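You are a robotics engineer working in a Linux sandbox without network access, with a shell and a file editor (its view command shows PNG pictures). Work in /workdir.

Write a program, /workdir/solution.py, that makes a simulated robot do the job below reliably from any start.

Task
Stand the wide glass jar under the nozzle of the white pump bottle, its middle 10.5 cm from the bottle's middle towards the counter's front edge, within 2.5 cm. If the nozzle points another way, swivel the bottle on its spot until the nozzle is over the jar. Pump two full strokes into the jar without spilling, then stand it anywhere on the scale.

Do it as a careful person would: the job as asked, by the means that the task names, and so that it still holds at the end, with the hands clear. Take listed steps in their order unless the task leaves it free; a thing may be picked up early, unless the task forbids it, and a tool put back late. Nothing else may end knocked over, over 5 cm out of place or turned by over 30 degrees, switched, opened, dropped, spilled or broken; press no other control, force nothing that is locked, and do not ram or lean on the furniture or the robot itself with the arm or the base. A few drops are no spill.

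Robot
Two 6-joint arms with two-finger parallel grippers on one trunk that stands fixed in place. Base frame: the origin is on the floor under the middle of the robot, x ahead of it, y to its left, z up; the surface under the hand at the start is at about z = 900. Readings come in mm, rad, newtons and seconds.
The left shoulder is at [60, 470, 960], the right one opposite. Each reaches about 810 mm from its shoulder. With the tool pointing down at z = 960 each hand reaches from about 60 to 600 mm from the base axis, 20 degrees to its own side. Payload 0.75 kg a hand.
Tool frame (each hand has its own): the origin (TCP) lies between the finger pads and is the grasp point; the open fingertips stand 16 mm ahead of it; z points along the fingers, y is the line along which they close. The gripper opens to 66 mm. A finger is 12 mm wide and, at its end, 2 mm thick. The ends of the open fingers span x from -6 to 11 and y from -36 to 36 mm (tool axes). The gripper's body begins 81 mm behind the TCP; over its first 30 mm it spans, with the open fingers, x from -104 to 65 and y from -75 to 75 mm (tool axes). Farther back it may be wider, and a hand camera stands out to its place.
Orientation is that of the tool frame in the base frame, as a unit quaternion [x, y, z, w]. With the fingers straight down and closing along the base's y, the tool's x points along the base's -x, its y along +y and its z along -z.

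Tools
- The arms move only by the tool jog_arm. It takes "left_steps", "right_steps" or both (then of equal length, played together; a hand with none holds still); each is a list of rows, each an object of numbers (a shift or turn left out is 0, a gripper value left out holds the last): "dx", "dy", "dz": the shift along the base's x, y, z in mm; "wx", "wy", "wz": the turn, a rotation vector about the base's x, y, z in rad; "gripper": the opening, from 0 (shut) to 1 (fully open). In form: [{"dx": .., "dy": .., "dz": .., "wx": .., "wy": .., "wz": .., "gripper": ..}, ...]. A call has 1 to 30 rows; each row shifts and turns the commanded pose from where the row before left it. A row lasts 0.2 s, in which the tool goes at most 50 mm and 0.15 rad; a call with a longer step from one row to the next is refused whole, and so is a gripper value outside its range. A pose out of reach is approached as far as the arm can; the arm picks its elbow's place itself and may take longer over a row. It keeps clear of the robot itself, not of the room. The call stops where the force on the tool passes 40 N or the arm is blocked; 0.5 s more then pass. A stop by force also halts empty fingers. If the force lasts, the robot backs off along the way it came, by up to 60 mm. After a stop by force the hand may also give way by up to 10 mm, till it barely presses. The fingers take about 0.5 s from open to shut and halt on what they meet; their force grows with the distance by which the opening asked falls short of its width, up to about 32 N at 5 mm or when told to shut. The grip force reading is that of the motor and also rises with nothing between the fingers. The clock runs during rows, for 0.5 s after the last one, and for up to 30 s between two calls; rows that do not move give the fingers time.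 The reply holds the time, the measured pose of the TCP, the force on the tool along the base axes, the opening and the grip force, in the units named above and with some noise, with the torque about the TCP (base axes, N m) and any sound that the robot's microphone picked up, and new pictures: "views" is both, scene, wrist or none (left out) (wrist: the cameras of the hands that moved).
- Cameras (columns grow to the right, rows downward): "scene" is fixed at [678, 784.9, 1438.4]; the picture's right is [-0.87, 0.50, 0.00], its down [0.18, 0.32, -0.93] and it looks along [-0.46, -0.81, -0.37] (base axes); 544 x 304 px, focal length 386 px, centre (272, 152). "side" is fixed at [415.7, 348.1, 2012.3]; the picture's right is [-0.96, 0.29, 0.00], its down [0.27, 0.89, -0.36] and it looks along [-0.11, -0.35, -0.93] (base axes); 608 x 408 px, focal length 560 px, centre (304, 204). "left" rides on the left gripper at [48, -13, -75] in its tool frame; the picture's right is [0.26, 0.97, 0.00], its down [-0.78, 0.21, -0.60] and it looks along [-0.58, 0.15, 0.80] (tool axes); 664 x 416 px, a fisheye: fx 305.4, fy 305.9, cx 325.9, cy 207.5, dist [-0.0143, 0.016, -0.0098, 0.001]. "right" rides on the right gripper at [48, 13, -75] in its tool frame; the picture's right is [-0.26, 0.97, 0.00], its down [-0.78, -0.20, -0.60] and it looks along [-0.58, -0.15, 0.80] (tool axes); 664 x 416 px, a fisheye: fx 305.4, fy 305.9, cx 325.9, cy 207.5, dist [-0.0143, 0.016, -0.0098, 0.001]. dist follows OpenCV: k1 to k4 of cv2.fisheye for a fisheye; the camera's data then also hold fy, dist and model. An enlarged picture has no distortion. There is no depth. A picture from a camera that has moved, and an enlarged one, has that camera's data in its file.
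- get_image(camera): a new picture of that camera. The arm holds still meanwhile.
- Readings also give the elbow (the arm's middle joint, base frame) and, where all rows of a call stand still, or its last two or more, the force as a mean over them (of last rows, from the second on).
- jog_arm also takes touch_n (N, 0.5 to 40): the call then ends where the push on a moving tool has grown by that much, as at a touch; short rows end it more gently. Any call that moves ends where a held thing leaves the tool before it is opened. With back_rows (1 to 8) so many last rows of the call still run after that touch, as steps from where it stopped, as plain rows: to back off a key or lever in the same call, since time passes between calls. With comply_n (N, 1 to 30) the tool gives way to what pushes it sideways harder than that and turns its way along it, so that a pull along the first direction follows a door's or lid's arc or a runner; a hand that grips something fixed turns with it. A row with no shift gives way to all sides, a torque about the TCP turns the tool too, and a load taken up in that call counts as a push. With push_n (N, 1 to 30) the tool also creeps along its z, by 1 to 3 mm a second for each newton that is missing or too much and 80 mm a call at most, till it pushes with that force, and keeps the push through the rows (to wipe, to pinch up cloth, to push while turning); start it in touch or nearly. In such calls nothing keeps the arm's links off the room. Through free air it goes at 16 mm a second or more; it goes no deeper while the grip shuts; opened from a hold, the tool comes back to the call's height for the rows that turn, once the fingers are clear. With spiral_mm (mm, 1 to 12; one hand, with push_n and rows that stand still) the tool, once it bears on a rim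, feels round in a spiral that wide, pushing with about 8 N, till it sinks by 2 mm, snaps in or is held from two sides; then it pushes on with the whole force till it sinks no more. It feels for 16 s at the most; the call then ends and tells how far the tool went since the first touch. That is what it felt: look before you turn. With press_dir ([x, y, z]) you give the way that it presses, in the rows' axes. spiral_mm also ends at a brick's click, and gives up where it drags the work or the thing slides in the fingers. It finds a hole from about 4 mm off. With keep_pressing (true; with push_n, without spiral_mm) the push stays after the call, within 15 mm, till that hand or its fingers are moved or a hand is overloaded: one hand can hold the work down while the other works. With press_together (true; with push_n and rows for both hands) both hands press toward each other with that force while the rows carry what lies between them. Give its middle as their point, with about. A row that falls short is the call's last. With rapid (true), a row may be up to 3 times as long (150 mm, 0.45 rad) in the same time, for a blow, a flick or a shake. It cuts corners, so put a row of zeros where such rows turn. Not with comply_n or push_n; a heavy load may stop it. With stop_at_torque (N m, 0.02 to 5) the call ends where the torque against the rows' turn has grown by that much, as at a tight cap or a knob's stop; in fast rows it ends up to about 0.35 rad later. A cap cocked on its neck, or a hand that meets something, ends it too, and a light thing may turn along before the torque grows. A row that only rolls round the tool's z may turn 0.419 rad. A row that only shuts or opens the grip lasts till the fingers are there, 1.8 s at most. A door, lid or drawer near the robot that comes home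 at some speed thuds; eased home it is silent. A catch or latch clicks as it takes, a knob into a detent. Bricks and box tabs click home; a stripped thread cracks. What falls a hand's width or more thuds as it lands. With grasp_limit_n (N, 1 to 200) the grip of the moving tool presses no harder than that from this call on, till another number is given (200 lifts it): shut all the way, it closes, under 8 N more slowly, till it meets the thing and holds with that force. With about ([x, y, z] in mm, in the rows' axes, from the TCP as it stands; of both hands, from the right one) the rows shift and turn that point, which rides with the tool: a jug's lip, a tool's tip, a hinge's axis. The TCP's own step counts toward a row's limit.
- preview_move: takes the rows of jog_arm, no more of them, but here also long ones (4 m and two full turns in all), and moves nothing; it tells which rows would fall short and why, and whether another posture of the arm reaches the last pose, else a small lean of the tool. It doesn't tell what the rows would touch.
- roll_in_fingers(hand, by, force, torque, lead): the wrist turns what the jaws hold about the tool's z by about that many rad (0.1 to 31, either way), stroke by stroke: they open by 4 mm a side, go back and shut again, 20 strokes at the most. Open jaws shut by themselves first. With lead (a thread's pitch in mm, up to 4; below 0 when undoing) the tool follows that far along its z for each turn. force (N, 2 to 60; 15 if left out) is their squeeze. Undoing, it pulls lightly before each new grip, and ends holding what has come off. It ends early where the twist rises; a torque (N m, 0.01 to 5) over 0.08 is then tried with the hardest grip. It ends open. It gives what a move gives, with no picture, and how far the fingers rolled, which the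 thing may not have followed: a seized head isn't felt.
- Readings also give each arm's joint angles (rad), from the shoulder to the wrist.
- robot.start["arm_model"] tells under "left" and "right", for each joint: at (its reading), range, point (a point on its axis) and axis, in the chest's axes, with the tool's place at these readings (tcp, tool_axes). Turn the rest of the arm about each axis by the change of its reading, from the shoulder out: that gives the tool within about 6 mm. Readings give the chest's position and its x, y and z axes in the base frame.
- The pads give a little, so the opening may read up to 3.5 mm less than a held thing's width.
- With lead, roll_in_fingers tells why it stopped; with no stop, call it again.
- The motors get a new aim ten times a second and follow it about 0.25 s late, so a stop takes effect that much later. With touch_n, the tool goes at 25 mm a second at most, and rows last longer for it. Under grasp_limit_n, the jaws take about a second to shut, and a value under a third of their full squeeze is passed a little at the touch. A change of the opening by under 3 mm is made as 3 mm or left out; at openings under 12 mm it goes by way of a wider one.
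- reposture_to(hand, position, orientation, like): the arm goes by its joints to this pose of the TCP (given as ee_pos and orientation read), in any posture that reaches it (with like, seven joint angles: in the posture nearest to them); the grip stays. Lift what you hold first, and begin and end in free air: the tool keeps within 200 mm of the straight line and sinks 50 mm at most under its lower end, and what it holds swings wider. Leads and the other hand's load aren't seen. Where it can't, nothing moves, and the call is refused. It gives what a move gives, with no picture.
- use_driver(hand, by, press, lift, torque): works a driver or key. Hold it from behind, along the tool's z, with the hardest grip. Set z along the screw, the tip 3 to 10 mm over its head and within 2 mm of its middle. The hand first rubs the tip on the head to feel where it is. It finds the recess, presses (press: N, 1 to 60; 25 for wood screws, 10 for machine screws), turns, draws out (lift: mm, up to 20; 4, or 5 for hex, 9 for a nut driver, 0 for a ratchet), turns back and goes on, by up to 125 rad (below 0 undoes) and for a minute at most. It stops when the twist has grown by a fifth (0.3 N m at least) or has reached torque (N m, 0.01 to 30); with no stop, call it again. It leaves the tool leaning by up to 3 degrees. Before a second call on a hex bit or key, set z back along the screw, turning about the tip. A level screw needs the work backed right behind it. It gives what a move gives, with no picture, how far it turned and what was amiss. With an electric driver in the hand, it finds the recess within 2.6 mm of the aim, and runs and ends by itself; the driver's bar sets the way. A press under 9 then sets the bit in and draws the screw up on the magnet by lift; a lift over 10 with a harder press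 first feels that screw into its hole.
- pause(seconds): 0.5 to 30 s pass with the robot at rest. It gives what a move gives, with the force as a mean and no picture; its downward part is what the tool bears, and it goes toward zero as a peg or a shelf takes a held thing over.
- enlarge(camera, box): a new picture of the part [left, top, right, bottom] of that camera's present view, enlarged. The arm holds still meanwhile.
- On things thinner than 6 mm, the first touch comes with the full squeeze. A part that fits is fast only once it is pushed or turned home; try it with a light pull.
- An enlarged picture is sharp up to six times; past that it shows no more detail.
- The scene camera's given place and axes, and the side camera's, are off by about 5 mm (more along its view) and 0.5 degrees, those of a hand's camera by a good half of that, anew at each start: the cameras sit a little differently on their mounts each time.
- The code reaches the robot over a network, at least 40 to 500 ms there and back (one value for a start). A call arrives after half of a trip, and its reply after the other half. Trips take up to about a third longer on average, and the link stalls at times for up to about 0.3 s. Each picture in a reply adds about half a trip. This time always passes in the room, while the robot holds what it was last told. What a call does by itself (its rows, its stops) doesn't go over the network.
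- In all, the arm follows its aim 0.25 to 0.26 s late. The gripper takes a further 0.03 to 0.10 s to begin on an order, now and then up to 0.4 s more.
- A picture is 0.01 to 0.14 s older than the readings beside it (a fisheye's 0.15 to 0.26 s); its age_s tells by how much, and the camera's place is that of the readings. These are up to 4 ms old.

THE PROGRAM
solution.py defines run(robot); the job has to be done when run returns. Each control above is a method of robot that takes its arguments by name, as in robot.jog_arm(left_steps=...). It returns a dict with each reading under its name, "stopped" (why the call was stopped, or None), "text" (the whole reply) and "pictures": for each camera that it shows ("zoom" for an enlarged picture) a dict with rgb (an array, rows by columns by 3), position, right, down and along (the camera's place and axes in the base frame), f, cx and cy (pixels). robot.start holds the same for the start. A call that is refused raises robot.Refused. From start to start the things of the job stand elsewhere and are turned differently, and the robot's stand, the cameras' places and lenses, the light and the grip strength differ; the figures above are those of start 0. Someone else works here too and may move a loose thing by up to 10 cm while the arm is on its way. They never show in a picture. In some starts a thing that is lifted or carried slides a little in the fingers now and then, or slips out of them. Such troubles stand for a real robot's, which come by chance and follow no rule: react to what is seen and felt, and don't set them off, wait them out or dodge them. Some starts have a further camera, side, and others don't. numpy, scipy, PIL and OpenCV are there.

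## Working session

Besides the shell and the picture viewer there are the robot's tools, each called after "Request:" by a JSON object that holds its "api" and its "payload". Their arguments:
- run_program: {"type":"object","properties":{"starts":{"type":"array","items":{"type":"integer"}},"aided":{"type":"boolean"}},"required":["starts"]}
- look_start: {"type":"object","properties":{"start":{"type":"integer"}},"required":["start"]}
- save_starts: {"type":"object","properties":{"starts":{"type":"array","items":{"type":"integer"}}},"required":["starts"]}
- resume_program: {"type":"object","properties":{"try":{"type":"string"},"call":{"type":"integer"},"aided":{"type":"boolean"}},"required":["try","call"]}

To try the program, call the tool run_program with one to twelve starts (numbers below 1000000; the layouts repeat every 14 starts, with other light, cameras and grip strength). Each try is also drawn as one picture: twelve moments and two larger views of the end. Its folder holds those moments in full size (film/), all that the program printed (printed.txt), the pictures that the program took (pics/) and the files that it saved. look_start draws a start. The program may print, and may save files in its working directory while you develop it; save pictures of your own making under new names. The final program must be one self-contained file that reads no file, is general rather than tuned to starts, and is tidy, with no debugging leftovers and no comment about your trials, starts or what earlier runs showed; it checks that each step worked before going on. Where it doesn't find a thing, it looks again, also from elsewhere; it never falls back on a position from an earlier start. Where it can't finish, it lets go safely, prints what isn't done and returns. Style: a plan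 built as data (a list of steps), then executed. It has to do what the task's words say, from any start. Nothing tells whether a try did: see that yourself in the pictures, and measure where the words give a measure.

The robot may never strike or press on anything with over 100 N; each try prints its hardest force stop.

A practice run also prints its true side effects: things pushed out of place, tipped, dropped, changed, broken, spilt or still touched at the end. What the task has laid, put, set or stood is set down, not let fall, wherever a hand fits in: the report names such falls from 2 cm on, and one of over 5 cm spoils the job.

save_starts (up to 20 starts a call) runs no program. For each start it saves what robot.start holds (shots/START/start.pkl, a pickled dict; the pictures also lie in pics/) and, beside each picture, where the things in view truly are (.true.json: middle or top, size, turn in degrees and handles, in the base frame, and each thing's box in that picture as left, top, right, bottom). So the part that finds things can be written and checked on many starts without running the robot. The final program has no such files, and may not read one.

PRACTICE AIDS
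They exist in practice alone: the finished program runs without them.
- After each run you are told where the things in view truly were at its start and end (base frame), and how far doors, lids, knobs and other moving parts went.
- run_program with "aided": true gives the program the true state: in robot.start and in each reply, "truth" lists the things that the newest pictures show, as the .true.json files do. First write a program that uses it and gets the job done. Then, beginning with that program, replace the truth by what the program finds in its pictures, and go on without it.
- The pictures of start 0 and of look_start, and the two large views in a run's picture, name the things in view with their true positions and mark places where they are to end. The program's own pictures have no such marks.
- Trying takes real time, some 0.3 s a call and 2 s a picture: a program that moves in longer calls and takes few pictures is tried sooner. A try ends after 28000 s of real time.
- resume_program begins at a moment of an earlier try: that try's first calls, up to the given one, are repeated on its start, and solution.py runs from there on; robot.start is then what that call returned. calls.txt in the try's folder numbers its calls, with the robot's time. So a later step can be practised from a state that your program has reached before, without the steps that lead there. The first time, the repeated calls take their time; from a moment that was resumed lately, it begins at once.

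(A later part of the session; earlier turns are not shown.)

Request:
{"api": "run_program", "payload": {"starts": [14,15,16,17,18,19,21,22,23,24,26,27], "aided": true}}

```text
start 14: the program ran to its end; ended at 6 s after 4 calls; force stops 0; side effects: none; picture: runs/011_start14/film.png
truly, at the start (base frame, mm): rinsing jar middle [291.0, -170.0, 957.0], turned -90.0 degrees; supply counter top [490.0, 0.0, 900.0], turned -90.0 degrees; pouring medium pump middle [503.0, -13.0, 1114.0], slid to -0.0 (shut 0.0, open 20.0); kitchen scale pan top [349.0, 200.0, 918.0], turned -90.0 degrees; lid middle [400.0, 451.0, 1041.0], turned -98.0 degrees; lid middle [390.0, 356.0, 1041.0], turned -67.0 degrees; lid middle [421.0, 576.0, 1041.0], turned -94.0 degrees; large paint bottle middle [400.0, 451.0, 974.0], turned -98.0 degrees; large paint bottle middle [390.0, 356.0, 974.0], turned -67.0 degrees; large paint bottle middle [421.0, 576.0, 974.0], turned -94.0 degrees; painting rag middle [531.0, -561.0, 901.0], its own corners [[360.0, -419.0, 902.0], [389.0, -721.0, 902.0], [692.0, -697.0, 901.0], [663.0, -396.0, 901.0]], 100% lying open; kitchen scale middle [331.0, 200.0, 909.0], turned -90.0 degrees; art brush middle [635.0, -319.0, 1026.0], turned -72.0 degrees; art brush middle [645.0, -312.0, 1026.0], turned -40.0 degrees; kitchen scale tare button middle [245.0, 145.0, 919.0], slid to -0.0 (shut 0.0, open 2.0); art brush middle [643.0, -285.0, 1024.0], turned 5.0 degrees
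truly, at the end (base frame, mm): rinsing jar middle [291.0, -170.0, 957.0], turned -90.0 degrees; supply counter top [490.0, 0.0, 900.0], turned -90.0 degrees; pouring medium pump middle [503.0, -13.0, 1114.0], slid to -0.0 (shut 0.0, open 20.0); kitchen scale pan top [349.0, 200.0, 918.0], turned -90.0 degrees; lid middle [390.0, 356.0, 1041.0], turned -67.0 degrees; lid middle [400.0, 451.0, 1041.0], turned -98.0 degrees; kitchen scale tare button middle [245.0, 145.0, 919.0], slid to -0.0 (shut 0.0, open 2.0); large paint bottle middle [390.0, 356.0, 974.0], turned -67.0 degrees; kitchen scale middle [331.0, 200.0, 909.0], turned -90.0 degrees; large paint bottle middle [400.0, 451.0, 974.0], turned -98.0 degrees; pouring medium bottle middle [520.0, -13.0, 991.0], turned -90.0 degrees; lid middle [421.0, 576.0, 1041.0], turned -94.0 degrees
truly, parts that move: pouring medium pump slides from 0 (shut) to 20 (open) mm: -0 at the start, -0 to -0 on the way, -0 at the end; kitchen scale tare button slides from 0 (shut) to 2 (open) mm: -0 at the start, -0 to -0 on the way, -0 at the end

start 15: the program ran to its end; ended at 6 s after 4 calls; force stops 0; side effects: none; picture: runs/011_start15/film.png
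truly, at the start (base frame, mm): rinsing jar middle [310.0, -151.0, 957.0], turned -90.0 degrees; supply counter top [490.0, 0.0, 900.0], turned -90.0 degrees; pouring medium pump middle [502.0, 25.0, 1114.0], slid to -0.0 (shut 0.0, open 20.0); kitchen scale pan top [368.0, 219.0, 918.0], turned -90.0 degrees; lid middle [418.0, 470.0, 1041.0], turned -98.0 degrees; lid middle [409.0, 375.0, 1041.0], turned -67.0 degrees; lid middle [440.0, 595.0, 1041.0], turned -94.0 degrees; large paint bottle middle [418.0, 470.0, 974.0], turned -98.0 degrees; large paint bottle middle [409.0, 375.0, 974.0], turned -67.0 degrees; large paint bottle middle [440.0, 595.0, 974.0], turned -94.0 degrees; kitchen scale middle [350.0, 219.0, 909.0], turned -90.0 degrees; painting rag middle [531.0, -561.0, 901.0], its own corners [[360.0, -419.0, 902.0], [389.0, -721.0, 902.0], [692.0, -697.0, 901.0], [663.0, -396.0, 901.0]], 100% lying open; art brush middle [635.0, -319.0, 1026.0], turned -72.0 degrees; kitchen scale tare button middle [264.0, 164.0, 919.0], slid to -0.0 (shut 0.0, open 2.0); art brush middle [645.0, -312.0, 1026.0], turned -40.0 degrees; art brush middle [643.0, -285.0, 1024.0], turned 5.0 degrees
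truly, at the end (base frame, mm): rinsing jar middle [310.0, -151.0, 957.0], turned -90.0 degrees; supply counter top [490.0, 0.0, 900.0], turned -90.0 degrees; pouring medium pump middle [502.0, 25.0, 1114.0], slid to -0.0 (shut 0.0, open 20.0); kitchen scale pan top [368.0, 219.0, 918.0], turned -90.0 degrees; lid middle [409.0, 375.0, 1041.0], turned -67.0 degrees; kitchen scale tare button middle [264.0, 164.0, 919.0], slid to -0.0 (shut 0.0, open 2.0); kitchen scale middle [350.0, 219.0, 909.0], turned -90.0 degrees; large paint bottle middle [409.0, 375.0, 974.0], turned -67.0 degrees; lid middle [418.0, 470.0, 1041.0], turned -98.0 degrees; large paint bottle middle [418.0, 470.0, 974.0], turned -98.0 degrees; pouring medium bottle middle [519.0, 25.0, 991.0], turned -90.0 degrees
truly, parts that move: pouring medium pump slides from 0 (shut) to 20 (open) mm: -0 at the start, -0 to -0 on the way, -0 at the end; kitchen scale tare button slides from 0 (shut) to 2 (open) mm: -0 at the start, -0 to -0 on the way, -0 at the end; top supply chest drawer slides from 0 (shut) to 475 (open) mm: 0 at the start, 0 to 0 on the way, 0 at the end

start 16: the program ran to its end; ended at 6 s after 4 calls; force stops 0; side effects: none; picture: runs/011_start16/film.png
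truly, at the start (base frame, mm): rinsing jar middle [331.0, -161.0, 957.0], turned -83.0 degrees; supply counter top [490.0, 0.0, 900.0], turned -90.0 degrees; pouring medium pump middle [511.0, 24.0, 1114.0], slid to -0.0 (shut 0.0, open 20.0); kitchen scale pan top [352.0, 200.0, 918.0], turned -90.0 degrees; lid middle [402.0, 451.0, 1041.0], turned -98.0 degrees; lid middle [392.0, 356.0, 1041.0], turned -67.0 degrees; lid middle [423.0, 576.0, 1041.0], turned -94.0 degrees; large paint bottle middle [402.0, 451.0, 974.0], turned -98.0 degrees; large paint bottle middle [392.0, 356.0, 974.0], turned -67.0 degrees; large paint bottle middle [423.0, 576.0, 974.0], turned -94.0 degrees; painting rag middle [531.0, -561.0, 901.0], its own corners [[360.0, -419.0, 902.0], [389.0, -721.0, 902.0], [692.0, -697.0, 901.0], [663.0, -396.0, 901.0]], 100% lying open; kitchen scale middle [334.0, 200.0, 909.0], turned -90.0 degrees; art brush middle [635.0, -319.0, 1026.0], turned -72.0 degrees; art brush middle [645.0, -312.0, 1026.0], turned -40.0 degrees; kitchen scale tare button middle [248.0, 145.0, 919.0], slid to -0.0 (shut 0.0, open 2.0); art brush middle [643.0, -285.0, 1024.0], turned 5.0 degrees
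truly, at the end (base frame, mm): rinsing jar middle [331.0, -161.0, 957.0], turned -83.0 degrees; supply counter top [490.0, 0.0, 900.0], turned -90.0 degrees; pouring medium pump middle [511.0, 24.0, 1114.0], slid to -0.0 (shut 0.0, open 20.0); kitchen scale pan top [352.0, 200.0, 918.0], turned -90.0 degrees; lid middle [392.0, 356.0, 1041.0], turned -67.0 degrees; kitchen scale tare button middle [248.0, 145.0, 919.0], slid to -0.0 (shut 0.0, open 2.0); lid middle [402.0, 451.0, 1041.0], turned -98.0 degrees; large paint bottle middle [392.0, 356.0, 974.0], turned -67.0 degrees; kitchen scale middle [334.0, 200.0, 909.0], turned -90.0 degrees; large paint bottle middle [402.0, 451.0, 974.0], turned -98.0 degrees; pouring medium bottle middle [528.0, 24.0, 991.0], turned -90.0 degrees
truly, parts that move: pouring medium pump slides from 0 (shut) to 20 (open) mm: -0 at the start, -0 to -0 on the way, -0 at the end; kitchen scale tare button slides from 0 (shut) to 2 (open) mm: -0 at the start, -0 to -0 on the way, -0 at the end

start 17: the program ran to its end; ended at 5 s after 4 calls; force stops 0; side effects: none; picture: runs/011_start17/film.png
truly, at the start (base frame, mm): rinsing jar middle [326.0, -150.0, 957.0], turned -83.0 degrees; supply counter top [490.0, 0.0, 900.0], turned -90.0 degrees; pouring medium pump middle [520.0, 13.0, 1114.0], slid to -0.0 (shut 0.0, open 20.0); kitchen scale pan top [368.0, 200.0, 918.0], turned -90.0 degrees; lid middle [418.0, 451.0, 1041.0], turned -98.0 degrees; lid middle [409.0, 356.0, 1041.0], turned -67.0 degrees; lid middle [440.0, 576.0, 1041.0], turned -93.0 degrees; large paint bottle middle [418.0, 451.0, 974.0], turned -98.0 degrees; large paint bottle middle [409.0, 356.0, 974.0], turned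 -67.0 degrees; large paint bottle middle [440.0, 576.0, 974.0], turned -93.0 degrees; painting rag middle [531.0, -561.0, 901.0], its own corners [[360.0, -419.0, 902.0], [389.0, -721.0, 902.0], [692.0, -697.0, 901.0], [663.0, -396.0, 901.0]], 100% lying open; kitchen scale middle [350.0, 200.0, 909.0], turned -90.0 degrees; art brush middle [635.0, -319.0, 1026.0], turned -72.0 degrees; art brush middle [645.0, -312.0, 1026.0], turned -40.0 degrees; kitchen scale tare button middle [264.0, 145.0, 919.0], slid to -0.0 (shut 0.0, open 2.0); art brush middle [643.0, -285.0, 1024.0], turned 5.0 degrees
truly, at the end (base frame, mm): rinsing jar middle [326.0, -150.0, 957.0], turned -83.0 degrees; supply counter top [490.0, 0.0, 900.0], turned -90.0 degrees; pouring medium pump middle [520.0, 13.0, 1114.0], slid to -0.0 (shut 0.0, open 20.0); kitchen scale pan top [368.0, 200.0, 918.0], turned -90.0 degrees; lid middle [409.0, 356.0, 1041.0], turned -67.0 degrees; kitchen scale tare button middle [264.0, 145.0, 919.0], slid to -0.0 (shut 0.0, open 2.0); lid middle [418.0, 451.0, 1041.0], turned -98.0 degrees; large paint bottle middle [409.0, 356.0, 974.0], turned -67.0 degrees; kitchen scale middle [350.0, 200.0, 909.0], turned -90.0 degrees; large paint bottle middle [418.0, 451.0, 974.0], turned -98.0 degrees; art brush middle [635.0, -319.0, 1026.0], turned -72.0 degrees
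truly, parts that move: pouring medium pump slides from 0 (shut) to 20 (open) mm: -0 at the start, -0 to -0 on the way, -0 at the end; kitchen scale tare button slides from 0 (shut) to 2 (open) mm: -0 at the start, -0 to -0 on the way, -0 at the end

start 18: the program ran to its end; ended at 5 s after 4 calls; force stops 0; side effects: none; picture: runs/011_start18/film.png
truly, at the start (base frame, mm): rinsing jar middle [325.0, -120.0, 957.0], turned -90.0 degrees; supply counter top [490.0, 50.0, 900.0], turned -90.0 degrees; pouring medium pump middle [535.0, 35.0, 1114.0], slid to -0.0 (shut 0.0, open 20.0); kitchen scale pan top [383.0, 250.0, 918.0], turned -90.0 degrees; lid middle [433.0, 501.0, 1041.0], turned -98.0 degrees; lid middle [424.0, 406.0, 1041.0], turned -67.0 degrees; large paint bottle middle [433.0, 501.0, 974.0], turned -98.0 degrees; large paint bottle middle [424.0, 406.0, 974.0], turned -67.0 degrees; lid middle [455.0, 626.0, 1041.0], turned -94.0 degrees; large paint bottle middle [455.0, 626.0, 974.0], turned -94.0 degrees; kitchen scale middle [365.0, 250.0, 909.0], turned -90.0 degrees; painting rag middle [531.0, -511.0, 901.0], its own corners [[360.0, -369.0, 902.0], [389.0, -671.0, 902.0], [692.0, -647.0, 901.0], [663.0, -346.0, 901.0]], 100% lying open; kitchen scale tare button middle [279.0, 195.0, 919.0], slid to -0.0 (shut 0.0, open 2.0); art brush middle [635.0, -269.0, 1026.0], turned -72.0 degrees; art brush middle [645.0, -262.0, 1026.0], turned -40.0 degrees; art brush middle [650.0, -245.0, 1026.0], turned 8.0 degrees
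truly, at the end (base frame, mm): rinsing jar middle [325.0, -120.0, 957.0], turned -90.0 degrees; supply counter top [490.0, 50.0, 900.0], turned -90.0 degrees; pouring medium pump middle [535.0, 35.0, 1114.0], slid to -0.0 (shut 0.0, open 20.0); kitchen scale pan top [383.0, 250.0, 918.0], turned -90.0 degrees; lid middle [424.0, 406.0, 1041.0], turned -67.0 degrees; kitchen scale tare button middle [279.0, 195.0, 919.0], slid to -0.0 (shut 0.0, open 2.0); kitchen scale middle [365.0, 250.0, 909.0], turned -90.0 degrees; large paint bottle middle [424.0, 406.0, 974.0], turned -67.0 degrees; lid middle [433.0, 501.0, 1041.0], turned -98.0 degrees; art brush middle [635.0, -269.0, 1026.0], turned -72.0 degrees; large paint bottle middle [433.0, 501.0, 974.0], turned -98.0 degrees; pouring medium bottle middle [552.0, 35.0, 991.0], turned -90.0 degrees; art brush middle [643.0, -235.0, 1024.0], turned 5.0 degrees; art brush middle [645.0, -262.0, 1026.0], turned -40.0 degrees; art brush middle [650.0, -245.0, 1026.0], turned 8.0 degrees
truly, parts that move: pouring medium pump slides from 0 (shut) to 20 (open) mm: -0 at the start, -0 to -0 on the way, -0 at the end; kitchen scale tare button slides from 0 (shut) to 2 (open) mm: -0 at the start, -0 to -0 on the way, -0 at the end

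start 19: the program ran to its end; ended at 7 s after 4 calls; force stops 0; side effects: none; picture: runs/011_start19/film.png
truly, at the start (base frame, mm): rinsing jar middle [293.0, -170.0, 957.0], turned -90.0 degrees; supply counter top [490.0, 0.0, 900.0], turned -90.0 degrees; pouring medium pump middle [505.0, 19.0, 1114.0], slid to -0.0 (shut 0.0, open 20.0); kitchen scale pan top [351.0, 200.0, 918.0], turned -90.0 degrees; lid middle [401.0, 451.0, 1041.0], turned -98.0 degrees; lid middle [392.0, 356.0, 1041.0], turned -67.0 degrees; lid middle [423.0, 576.0, 1041.0], turned -94.0 degrees; large paint bottle middle [401.0, 451.0, 974.0], turned -98.0 degrees; large paint bottle middle [392.0, 356.0, 974.0], turned -67.0 degrees; large paint bottle middle [423.0, 576.0, 974.0], turned -94.0 degrees; painting rag middle [531.0, -561.0, 901.0], its own corners [[360.0, -419.0, 902.0], [389.0, -721.0, 902.0], [692.0, -697.0, 901.0], [663.0, -396.0, 901.0]], 100% lying open; kitchen scale middle [333.0, 200.0, 909.0], turned -90.0 degrees; art brush middle [635.0, -319.0, 1026.0], turned -72.0 degrees; art brush middle [645.0, -312.0, 1026.0], turned -40.0 degrees; kitchen scale tare button middle [247.0, 145.0, 919.0], slid to -0.0 (shut 0.0, open 2.0); art brush middle [643.0, -285.0, 1024.0], turned 5.0 degrees
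truly, at the end (base frame, mm): rinsing jar middle [293.0, -170.0, 957.0], turned -90.0 degrees; supply counter top [490.0, 0.0, 900.0], turned -90.0 degrees; pouring medium pump middle [505.0, 19.0, 1114.0], slid to -0.0 (shut 0.0, open 20.0); kitchen scale pan top [351.0, 200.0, 918.0], turned -90.0 degrees; lid middle [392.0, 356.0, 1041.0], turned -67.0 degrees; kitchen scale tare button middle [247.0, 145.0, 919.0], slid to -0.0 (shut 0.0, open 2.0); lid middle [401.0, 451.0, 1041.0], turned -98.0 degrees; large paint bottle middle [392.0, 356.0, 974.0], turned -67.0 degrees; kitchen scale middle [333.0, 200.0, 909.0], turned -90.0 degrees; large paint bottle middle [401.0, 451.0, 974.0], turned -98.0 degrees; pouring medium bottle middle [522.0, 19.0, 991.0], turned -90.0 degrees; art brush middle [635.0, -319.0, 1026.0], turned -72.0 degrees; art brush middle [643.0, -285.0, 1024.0], turned 5.0 degrees; art brush middle [645.0, -312.0, 1026.0], turned -40.0 degrees; art brush middle [650.0, -295.0, 1026.0], turned 8.0 degrees
truly, parts that move: pouring medium pump slides from 0 (shut) to 20 (open) mm: -0 at the start, -0 to -0 on the way, -0 at the end; kitchen scale tare button slides from 0 (shut) to 2 (open) mm: -0 at the start, -0 to -0 on the way, -0 at the end

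start 21: the program ran to its end; ended at 5 s after 4 calls; force stops 0; side effects: none; picture: runs/011_start21/film.png
truly, at the start (base frame, mm): rinsing jar middle [371.0, -112.0, 957.0], turned -96.0 degrees; supply counter top [490.0, 50.0, 900.0], turned -90.0 degrees; pouring medium pump middle [503.0, 35.0, 1114.0], slid to -0.0 (shut 0.0, open 20.0); kitchen scale pan top [368.0, 267.0, 918.0], turned -90.0 degrees; lid middle [409.0, 423.0, 1041.0], turned -67.0 degrees; lid middle [418.0, 518.0, 1041.0], turned -98.0 degrees; large paint bottle middle [409.0, 423.0, 974.0], turned -67.0 degrees; large paint bottle middle [418.0, 518.0, 974.0], turned -98.0 degrees; lid middle [440.0, 643.0, 1041.0], turned -94.0 degrees; large paint bottle middle [440.0, 643.0, 974.0], turned -94.0 degrees; kitchen scale middle [350.0, 267.0, 909.0], turned -90.0 degrees; painting rag middle [531.0, -511.0, 901.0], its own corners [[360.0, -369.0, 902.0], [389.0, -671.0, 902.0], [692.0, -647.0, 901.0], [663.0, -346.0, 901.0]], 100% lying open; kitchen scale tare button middle [264.0, 212.0, 919.0], slid to -0.0 (shut 0.0, open 2.0); art brush middle [635.0, -269.0, 1026.0], turned -72.0 degrees; art brush middle [645.0, -262.0, 1026.0], turned -40.0 degrees; art brush middle [650.0, -245.0, 1026.0], turned 8.0 degrees
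truly, at the end (base frame, mm): rinsing jar middle [371.0, -112.0, 957.0], turned -96.0 degrees; supply counter top [490.0, 50.0, 900.0], turned -90.0 degrees; pouring medium pump middle [503.0, 35.0, 1114.0], slid to -0.0 (shut 0.0, open 20.0); kitchen scale pan top [368.0, 267.0, 918.0], turned -90.0 degrees; lid middle [409.0, 423.0, 1041.0], turned -67.0 degrees; kitchen scale tare button middle [264.0, 212.0, 919.0], slid to -0.0 (shut 0.0, open 2.0); kitchen scale middle [350.0, 267.0, 909.0], turned -90.0 degrees; large paint bottle middle [409.0, 423.0, 974.0], turned -67.0 degrees; lid middle [418.0, 518.0, 1041.0], turned -98.0 degrees; pouring medium bottle middle [520.0, 35.0, 991.0], turned -90.0 degrees; art brush middle [635.0, -269.0, 1026.0], turned -72.0 degrees; art brush middle [643.0, -235.0, 1024.0], turned 5.0 degrees; art brush middle [645.0, -262.0, 1026.0], turned -40.0 degrees; art brush middle [650.0, -245.0, 1026.0], turned 8.0 degrees
truly, parts that move: pouring medium pump slides from 0 (shut) to 20 (open) mm: -0 at the start, -0 to -0 on the way, -0 at the end; kitchen scale tare button slides from 0 (shut) to 2 (open) mm: -0 at the start, -0 to -0 on the way, -0 at the end

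start 22: the program ran to its end; ended at 7 s after 4 calls; force stops 0; side effects: none; picture: runs/011_start22/film.png
truly, at the start (base frame, mm): rinsing jar middle [296.0, -162.0, 957.0], turned -1.0 degrees; supply counter top [490.0, 0.0, 900.0], turned -90.0 degrees; pouring medium pump middle [519.0, 15.0, 1114.0], slid to -0.0 (shut 0.0, open 20.0); kitchen scale pan top [368.0, 200.0, 918.0], turned -90.0 degrees; lid middle [418.0, 451.0, 1041.0], turned -98.0 degrees; lid middle [409.0, 356.0, 1041.0], turned -67.0 degrees; lid middle [440.0, 576.0, 1041.0], turned -93.0 degrees; large paint bottle middle [418.0, 451.0, 974.0], turned -98.0 degrees; large paint bottle middle [409.0, 356.0, 974.0], turned -67.0 degrees; large paint bottle middle [440.0, 576.0, 974.0], turned -93.0 degrees; painting rag middle [531.0, -561.0, 901.0], its own corners [[360.0, -419.0, 902.0], [389.0, -721.0, 902.0], [692.0, -697.0, 901.0], [663.0, -396.0, 901.0]], 100% lying open; kitchen scale middle [350.0, 200.0, 909.0], turned -90.0 degrees; art brush middle [635.0, -319.0, 1026.0], turned -72.0 degrees; art brush middle [645.0, -312.0, 1026.0], turned -40.0 degrees; kitchen scale tare button middle [264.0, 145.0, 919.0], slid to -0.0 (shut 0.0, open 2.0); art brush middle [643.0, -285.0, 1024.0], turned 5.0 degrees
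truly, at the end (base frame, mm): rinsing jar middle [296.0, -162.0, 957.0], turned -1.0 degrees; supply counter top [490.0, 0.0, 900.0], turned -90.0 degrees; pouring medium pump middle [519.0, 15.0, 1114.0], slid to -0.0 (shut 0.0, open 20.0); kitchen scale pan top [368.0, 200.0, 918.0], turned -90.0 degrees; lid middle [409.0, 356.0, 1041.0], turned -67.0 degrees; lid middle [418.0, 451.0, 1041.0], turned -98.0 degrees; kitchen scale tare button middle [264.0, 145.0, 919.0], slid to -0.0 (shut 0.0, open 2.0); large paint bottle middle [409.0, 356.0, 974.0], turned -67.0 degrees; kitchen scale middle [350.0, 200.0, 909.0], turned -90.0 degrees; large paint bottle middle [418.0, 451.0, 974.0], turned -98.0 degrees; lid middle [440.0, 576.0, 1041.0], turned -93.0 degrees; pouring medium bottle middle [536.0, 15.0, 991.0], turned -90.0 degrees; art brush middle [635.0, -319.0, 1026.0], turned -72.0 degrees
truly, parts that move: pouring medium pump slides from 0 (shut) to 20 (open) mm: -0 at the start, -0 to -0 on the way, -0 at the end; kitchen scale tare button slides from 0 (shut) to 2 (open) mm: -0 at the start, -0 to -0 on the way, -0 at the end; top supply chest drawer slides from 0 (shut) to 475 (open) mm: 0 at the start, 0 to 0 on the way, 0 at the end

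start 23: the program ran to its end; ended at 7 s after 4 calls; force stops 0; side effects: none; picture: runs/011_start23/film.png
truly, at the start (base frame, mm): rinsing jar middle [387.0, -163.0, 957.0], turned -175.0 degrees; supply counter top [540.0, 0.0, 900.0], turned -90.0 degrees; pouring medium pump middle [558.0, 15.0, 1114.0], slid to -0.0 (shut 0.0, open 20.0); kitchen scale pan top [418.0, 207.0, 918.0], turned -90.0 degrees; lid middle [468.0, 458.0, 1041.0], turned -98.0 degrees; lid middle [459.0, 363.0, 1041.0], turned -67.0 degrees; lid middle [490.0, 584.0, 1041.0], turned -94.0 degrees; large paint bottle middle [468.0, 458.0, 974.0], turned -98.0 degrees; large paint bottle middle [459.0, 363.0, 974.0], turned -67.0 degrees; large paint bottle middle [490.0, 584.0, 974.0], turned -94.0 degrees; kitchen scale middle [400.0, 207.0, 909.0], turned -90.0 degrees; painting rag middle [581.0, -561.0, 901.0], its own corners [[410.0, -419.0, 902.0], [439.0, -721.0, 902.0], [742.0, -697.0, 901.0], [713.0, -396.0, 901.0]], 100% lying open; kitchen scale tare button middle [314.0, 152.0, 919.0], slid to -0.0 (shut 0.0, open 2.0); art brush middle [685.0, -319.0, 1026.0], turned -72.0 degrees; art brush middle [695.0, -312.0, 1026.0], turned -40.0 degrees
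truly, at the end (base frame, mm): rinsing jar middle [387.0, -163.0, 957.0], turned -175.0 degrees; supply counter top [540.0, 0.0, 900.0], turned -90.0 degrees; pouring medium pump middle [558.0, 15.0, 1114.0], slid to -0.0 (shut 0.0, open 20.0); kitchen scale pan top [418.0, 207.0, 918.0], turned -90.0 degrees; lid middle [459.0, 363.0, 1041.0], turned -67.0 degrees; kitchen scale tare button middle [314.0, 152.0, 919.0], slid to -0.0 (shut 0.0, open 2.0); kitchen scale middle [400.0, 207.0, 909.0], turned -90.0 degrees; lid middle [468.0, 458.0, 1041.0], turned -98.0 degrees; large paint bottle middle [459.0, 363.0, 974.0], turned -67.0 degrees; large paint bottle middle [468.0, 458.0, 974.0], turned -98.0 degrees
truly, parts that move: pouring medium pump slides from 0 (shut) to 20 (open) mm: -0 at the start, -0 to -0 on the way, -0 at the end; kitchen scale tare button slides from 0 (shut) to 2 (open) mm: -0 at the start, -0 to -0 on the way, -0 at the end

start 24: the program ran to its end; ended at 6 s after 4 calls; force stops 0; side effects: none; picture: runs/011_start24/film.png
truly, at the start (base frame, mm): rinsing jar middle [341.0, -110.0, 957.0], turned -174.0 degrees; supply counter top [490.0, 50.0, 900.0], turned -90.0 degrees; pouring medium pump middle [500.0, 45.0, 1114.0], slid to -0.0 (shut 0.0, open 20.0); kitchen scale pan top [368.0, 250.0, 918.0], turned -90.0 degrees; lid middle [418.0, 501.0, 1041.0], turned -98.0 degrees; lid middle [409.0, 406.0, 1041.0], turned -67.0 degrees; large paint bottle middle [418.0, 501.0, 974.0], turned -98.0 degrees; large paint bottle middle [409.0, 406.0, 974.0], turned -67.0 degrees; lid middle [440.0, 626.0, 1041.0], turned -93.0 degrees; large paint bottle middle [440.0, 626.0, 974.0], turned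 -93.0 degrees; kitchen scale middle [350.0, 250.0, 909.0], turned -90.0 degrees; painting rag middle [531.0, -511.0, 901.0], its own corners [[360.0, -369.0, 902.0], [389.0, -671.0, 902.0], [692.0, -647.0, 901.0], [663.0, -346.0, 901.0]], 100% lying open; kitchen scale tare button middle [264.0, 195.0, 919.0], slid to -0.0 (shut 0.0, open 2.0); art brush middle [635.0, -269.0, 1026.0], turned -72.0 degrees; art brush middle [645.0, -262.0, 1026.0], turned -40.0 degrees; art brush middle [650.0, -245.0, 1026.0], turned 8.0 degrees
truly, at the end (base frame, mm): rinsing jar middle [341.0, -110.0, 957.0], turned -174.0 degrees; supply counter top [490.0, 50.0, 900.0], turned -90.0 degrees; pouring medium pump middle [500.0, 45.0, 1114.0], slid to -0.0 (shut 0.0, open 20.0); kitchen scale pan top [368.0, 250.0, 918.0], turned -90.0 degrees; lid middle [409.0, 406.0, 1041.0], turned -67.0 degrees; kitchen scale tare button middle [264.0, 195.0, 919.0], slid to -0.0 (shut 0.0, open 2.0); kitchen scale middle [350.0, 250.0, 909.0], turned -90.0 degrees; large paint bottle middle [409.0, 406.0, 974.0], turned -67.0 degrees; lid middle [418.0, 501.0, 1041.0], turned -98.0 degrees; pouring medium bottle middle [517.0, 45.0, 991.0], turned -90.0 degrees; large paint bottle middle [418.0, 501.0, 974.0], turned -98.0 degrees
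truly, parts that move: pouring medium pump slides from 0 (shut) to 20 (open) mm: -0 at the start, -0 to -0 on the way, -0 at the end; kitchen scale tare button slides from 0 (shut) to 2 (open) mm: -0 at the start, -0 to -0 on the way, -0 at the end

start 26: the program ran to its end; ended at 6 s after 4 calls; force stops 0; side effects: none; picture: runs/011_start26/film.png
truly, at the start (base frame, mm): rinsing jar middle [310.0, -170.0, 957.0], turned -90.0 degrees; supply counter top [490.0, 0.0, 900.0], turned -90.0 degrees; pouring medium pump middle [513.0, 14.0, 1114.0], slid to -0.0 (shut 0.0, open 20.0); kitchen scale pan top [368.0, 200.0, 918.0], turned -90.0 degrees; lid middle [418.0, 451.0, 1041.0], turned -98.0 degrees; lid middle [409.0, 356.0, 1041.0], turned -67.0 degrees; lid middle [440.0, 576.0, 1041.0], turned -93.0 degrees; large paint bottle middle [418.0, 451.0, 974.0], turned -98.0 degrees; large paint bottle middle [409.0, 356.0, 974.0], turned -67.0 degrees; large paint bottle middle [440.0, 576.0, 974.0], turned -93.0 degrees; painting rag middle [531.0, -561.0, 901.0], its own corners [[360.0, -419.0, 902.0], [389.0, -721.0, 902.0], [692.0, -697.0, 901.0], [663.0, -396.0, 901.0]], 100% lying open; kitchen scale middle [350.0, 200.0, 909.0], turned -90.0 degrees; art brush middle [635.0, -319.0, 1026.0], turned -72.0 degrees; art brush middle [645.0, -312.0, 1026.0], turned -40.0 degrees; kitchen scale tare button middle [264.0, 145.0, 919.0], slid to -0.0 (shut 0.0, open 2.0); art brush middle [643.0, -285.0, 1024.0], turned 5.0 degrees
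truly, at the end (base frame, mm): rinsing jar middle [310.0, -170.0, 957.0], turned -90.0 degrees; supply counter top [490.0, 0.0, 900.0], turned -90.0 degrees; pouring medium pump middle [513.0, 14.0, 1114.0], slid to -0.0 (shut 0.0, open 20.0); kitchen scale pan top [368.0, 200.0, 918.0], turned -90.0 degrees; lid middle [409.0, 356.0, 1041.0], turned -67.0 degrees; kitchen scale tare button middle [264.0, 145.0, 919.0], slid to -0.0 (shut 0.0, open 2.0); lid middle [418.0, 451.0, 1041.0], turned -98.0 degrees; large paint bottle middle [409.0, 356.0, 974.0], turned -67.0 degrees; kitchen scale middle [350.0, 200.0, 909.0], turned -90.0 degrees; large paint bottle middle [418.0, 451.0, 974.0], turned -98.0 degrees; pouring medium bottle middle [530.0, 14.0, 991.0], turned -90.0 degrees; art brush middle [635.0, -319.0, 1026.0], turned -72.0 degrees
truly, parts that move: pouring medium pump slides from 0 (shut) to 20 (open) mm: -0 at the start, -0 to -0 on the way, -0 at the end; kitchen scale tare button slides from 0 (shut) to 2 (open) mm: -0 at the start, -0 to -0 on the way, -0 at the end

start 27: the program ran to its end; ended at 6 s after 4 calls; force stops 0; side effects: none; picture: runs/011_start27/film.png
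truly, at the start (base frame, mm): rinsing jar middle [322.0, -170.0, 957.0], turned -90.0 degrees; supply counter top [490.0, 0.0, 900.0], turned -90.0 degrees; pouring medium pump middle [505.0, 15.0, 1114.0], slid to -0.0 (shut 0.0, open 20.0); kitchen scale pan top [380.0, 200.0, 918.0], turned -90.0 degrees; lid middle [430.0, 451.0, 1041.0], turned -98.0 degrees; lid middle [421.0, 356.0, 1041.0], turned -67.0 degrees; lid middle [452.0, 576.0, 1041.0], turned -94.0 degrees; large paint bottle middle [430.0, 451.0, 974.0], turned -98.0 degrees; large paint bottle middle [421.0, 356.0, 974.0], turned -67.0 degrees; large paint bottle middle [452.0, 576.0, 974.0], turned -94.0 degrees; painting rag middle [531.0, -561.0, 901.0], its own corners [[360.0, -419.0, 902.0], [389.0, -721.0, 902.0], [692.0, -697.0, 901.0], [663.0, -396.0, 901.0]], 100% lying open; kitchen scale middle [362.0, 200.0, 909.0], turned -90.0 degrees; art brush middle [635.0, -319.0, 1026.0], turned -72.0 degrees; art brush middle [645.0, -312.0, 1026.0], turned -40.0 degrees; kitchen scale tare button middle [276.0, 145.0, 919.0], slid to -0.0 (shut 0.0, open 2.0); art brush middle [643.0, -285.0, 1024.0], turned 5.0 degrees
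truly, at the end (base frame, mm): rinsing jar middle [322.0, -170.0, 957.0], turned -90.0 degrees; supply counter top [490.0, 0.0, 900.0], turned -90.0 degrees; pouring medium pump middle [505.0, 15.0, 1114.0], slid to -0.0 (shut 0.0, open 20.0); kitchen scale pan top [380.0, 200.0, 918.0], turned -90.0 degrees; lid middle [421.0, 356.0, 1041.0], turned -67.0 degrees; kitchen scale tare button middle [276.0, 145.0, 919.0], slid to -0.0 (shut 0.0, open 2.0); lid middle [430.0, 451.0, 1041.0], turned -98.0 degrees; large paint bottle middle [421.0, 356.0, 974.0], turned -67.0 degrees; kitchen scale middle [362.0, 200.0, 909.0], turned -90.0 degrees; large paint bottle middle [430.0, 451.0, 974.0], turned -98.0 degrees; pouring medium bottle middle [522.0, 15.0, 991.0], turned -90.0 degrees
truly, parts that move: pouring medium pump slides from 0 (shut) to 20 (open) mm: -0 at the start, -0 to -0 on the way, -0 at the end; kitchen scale tare button slides from 0 (shut) to 2 (open) mm: -0 at the start, -0 to -0 on the way, -0 at the end
```

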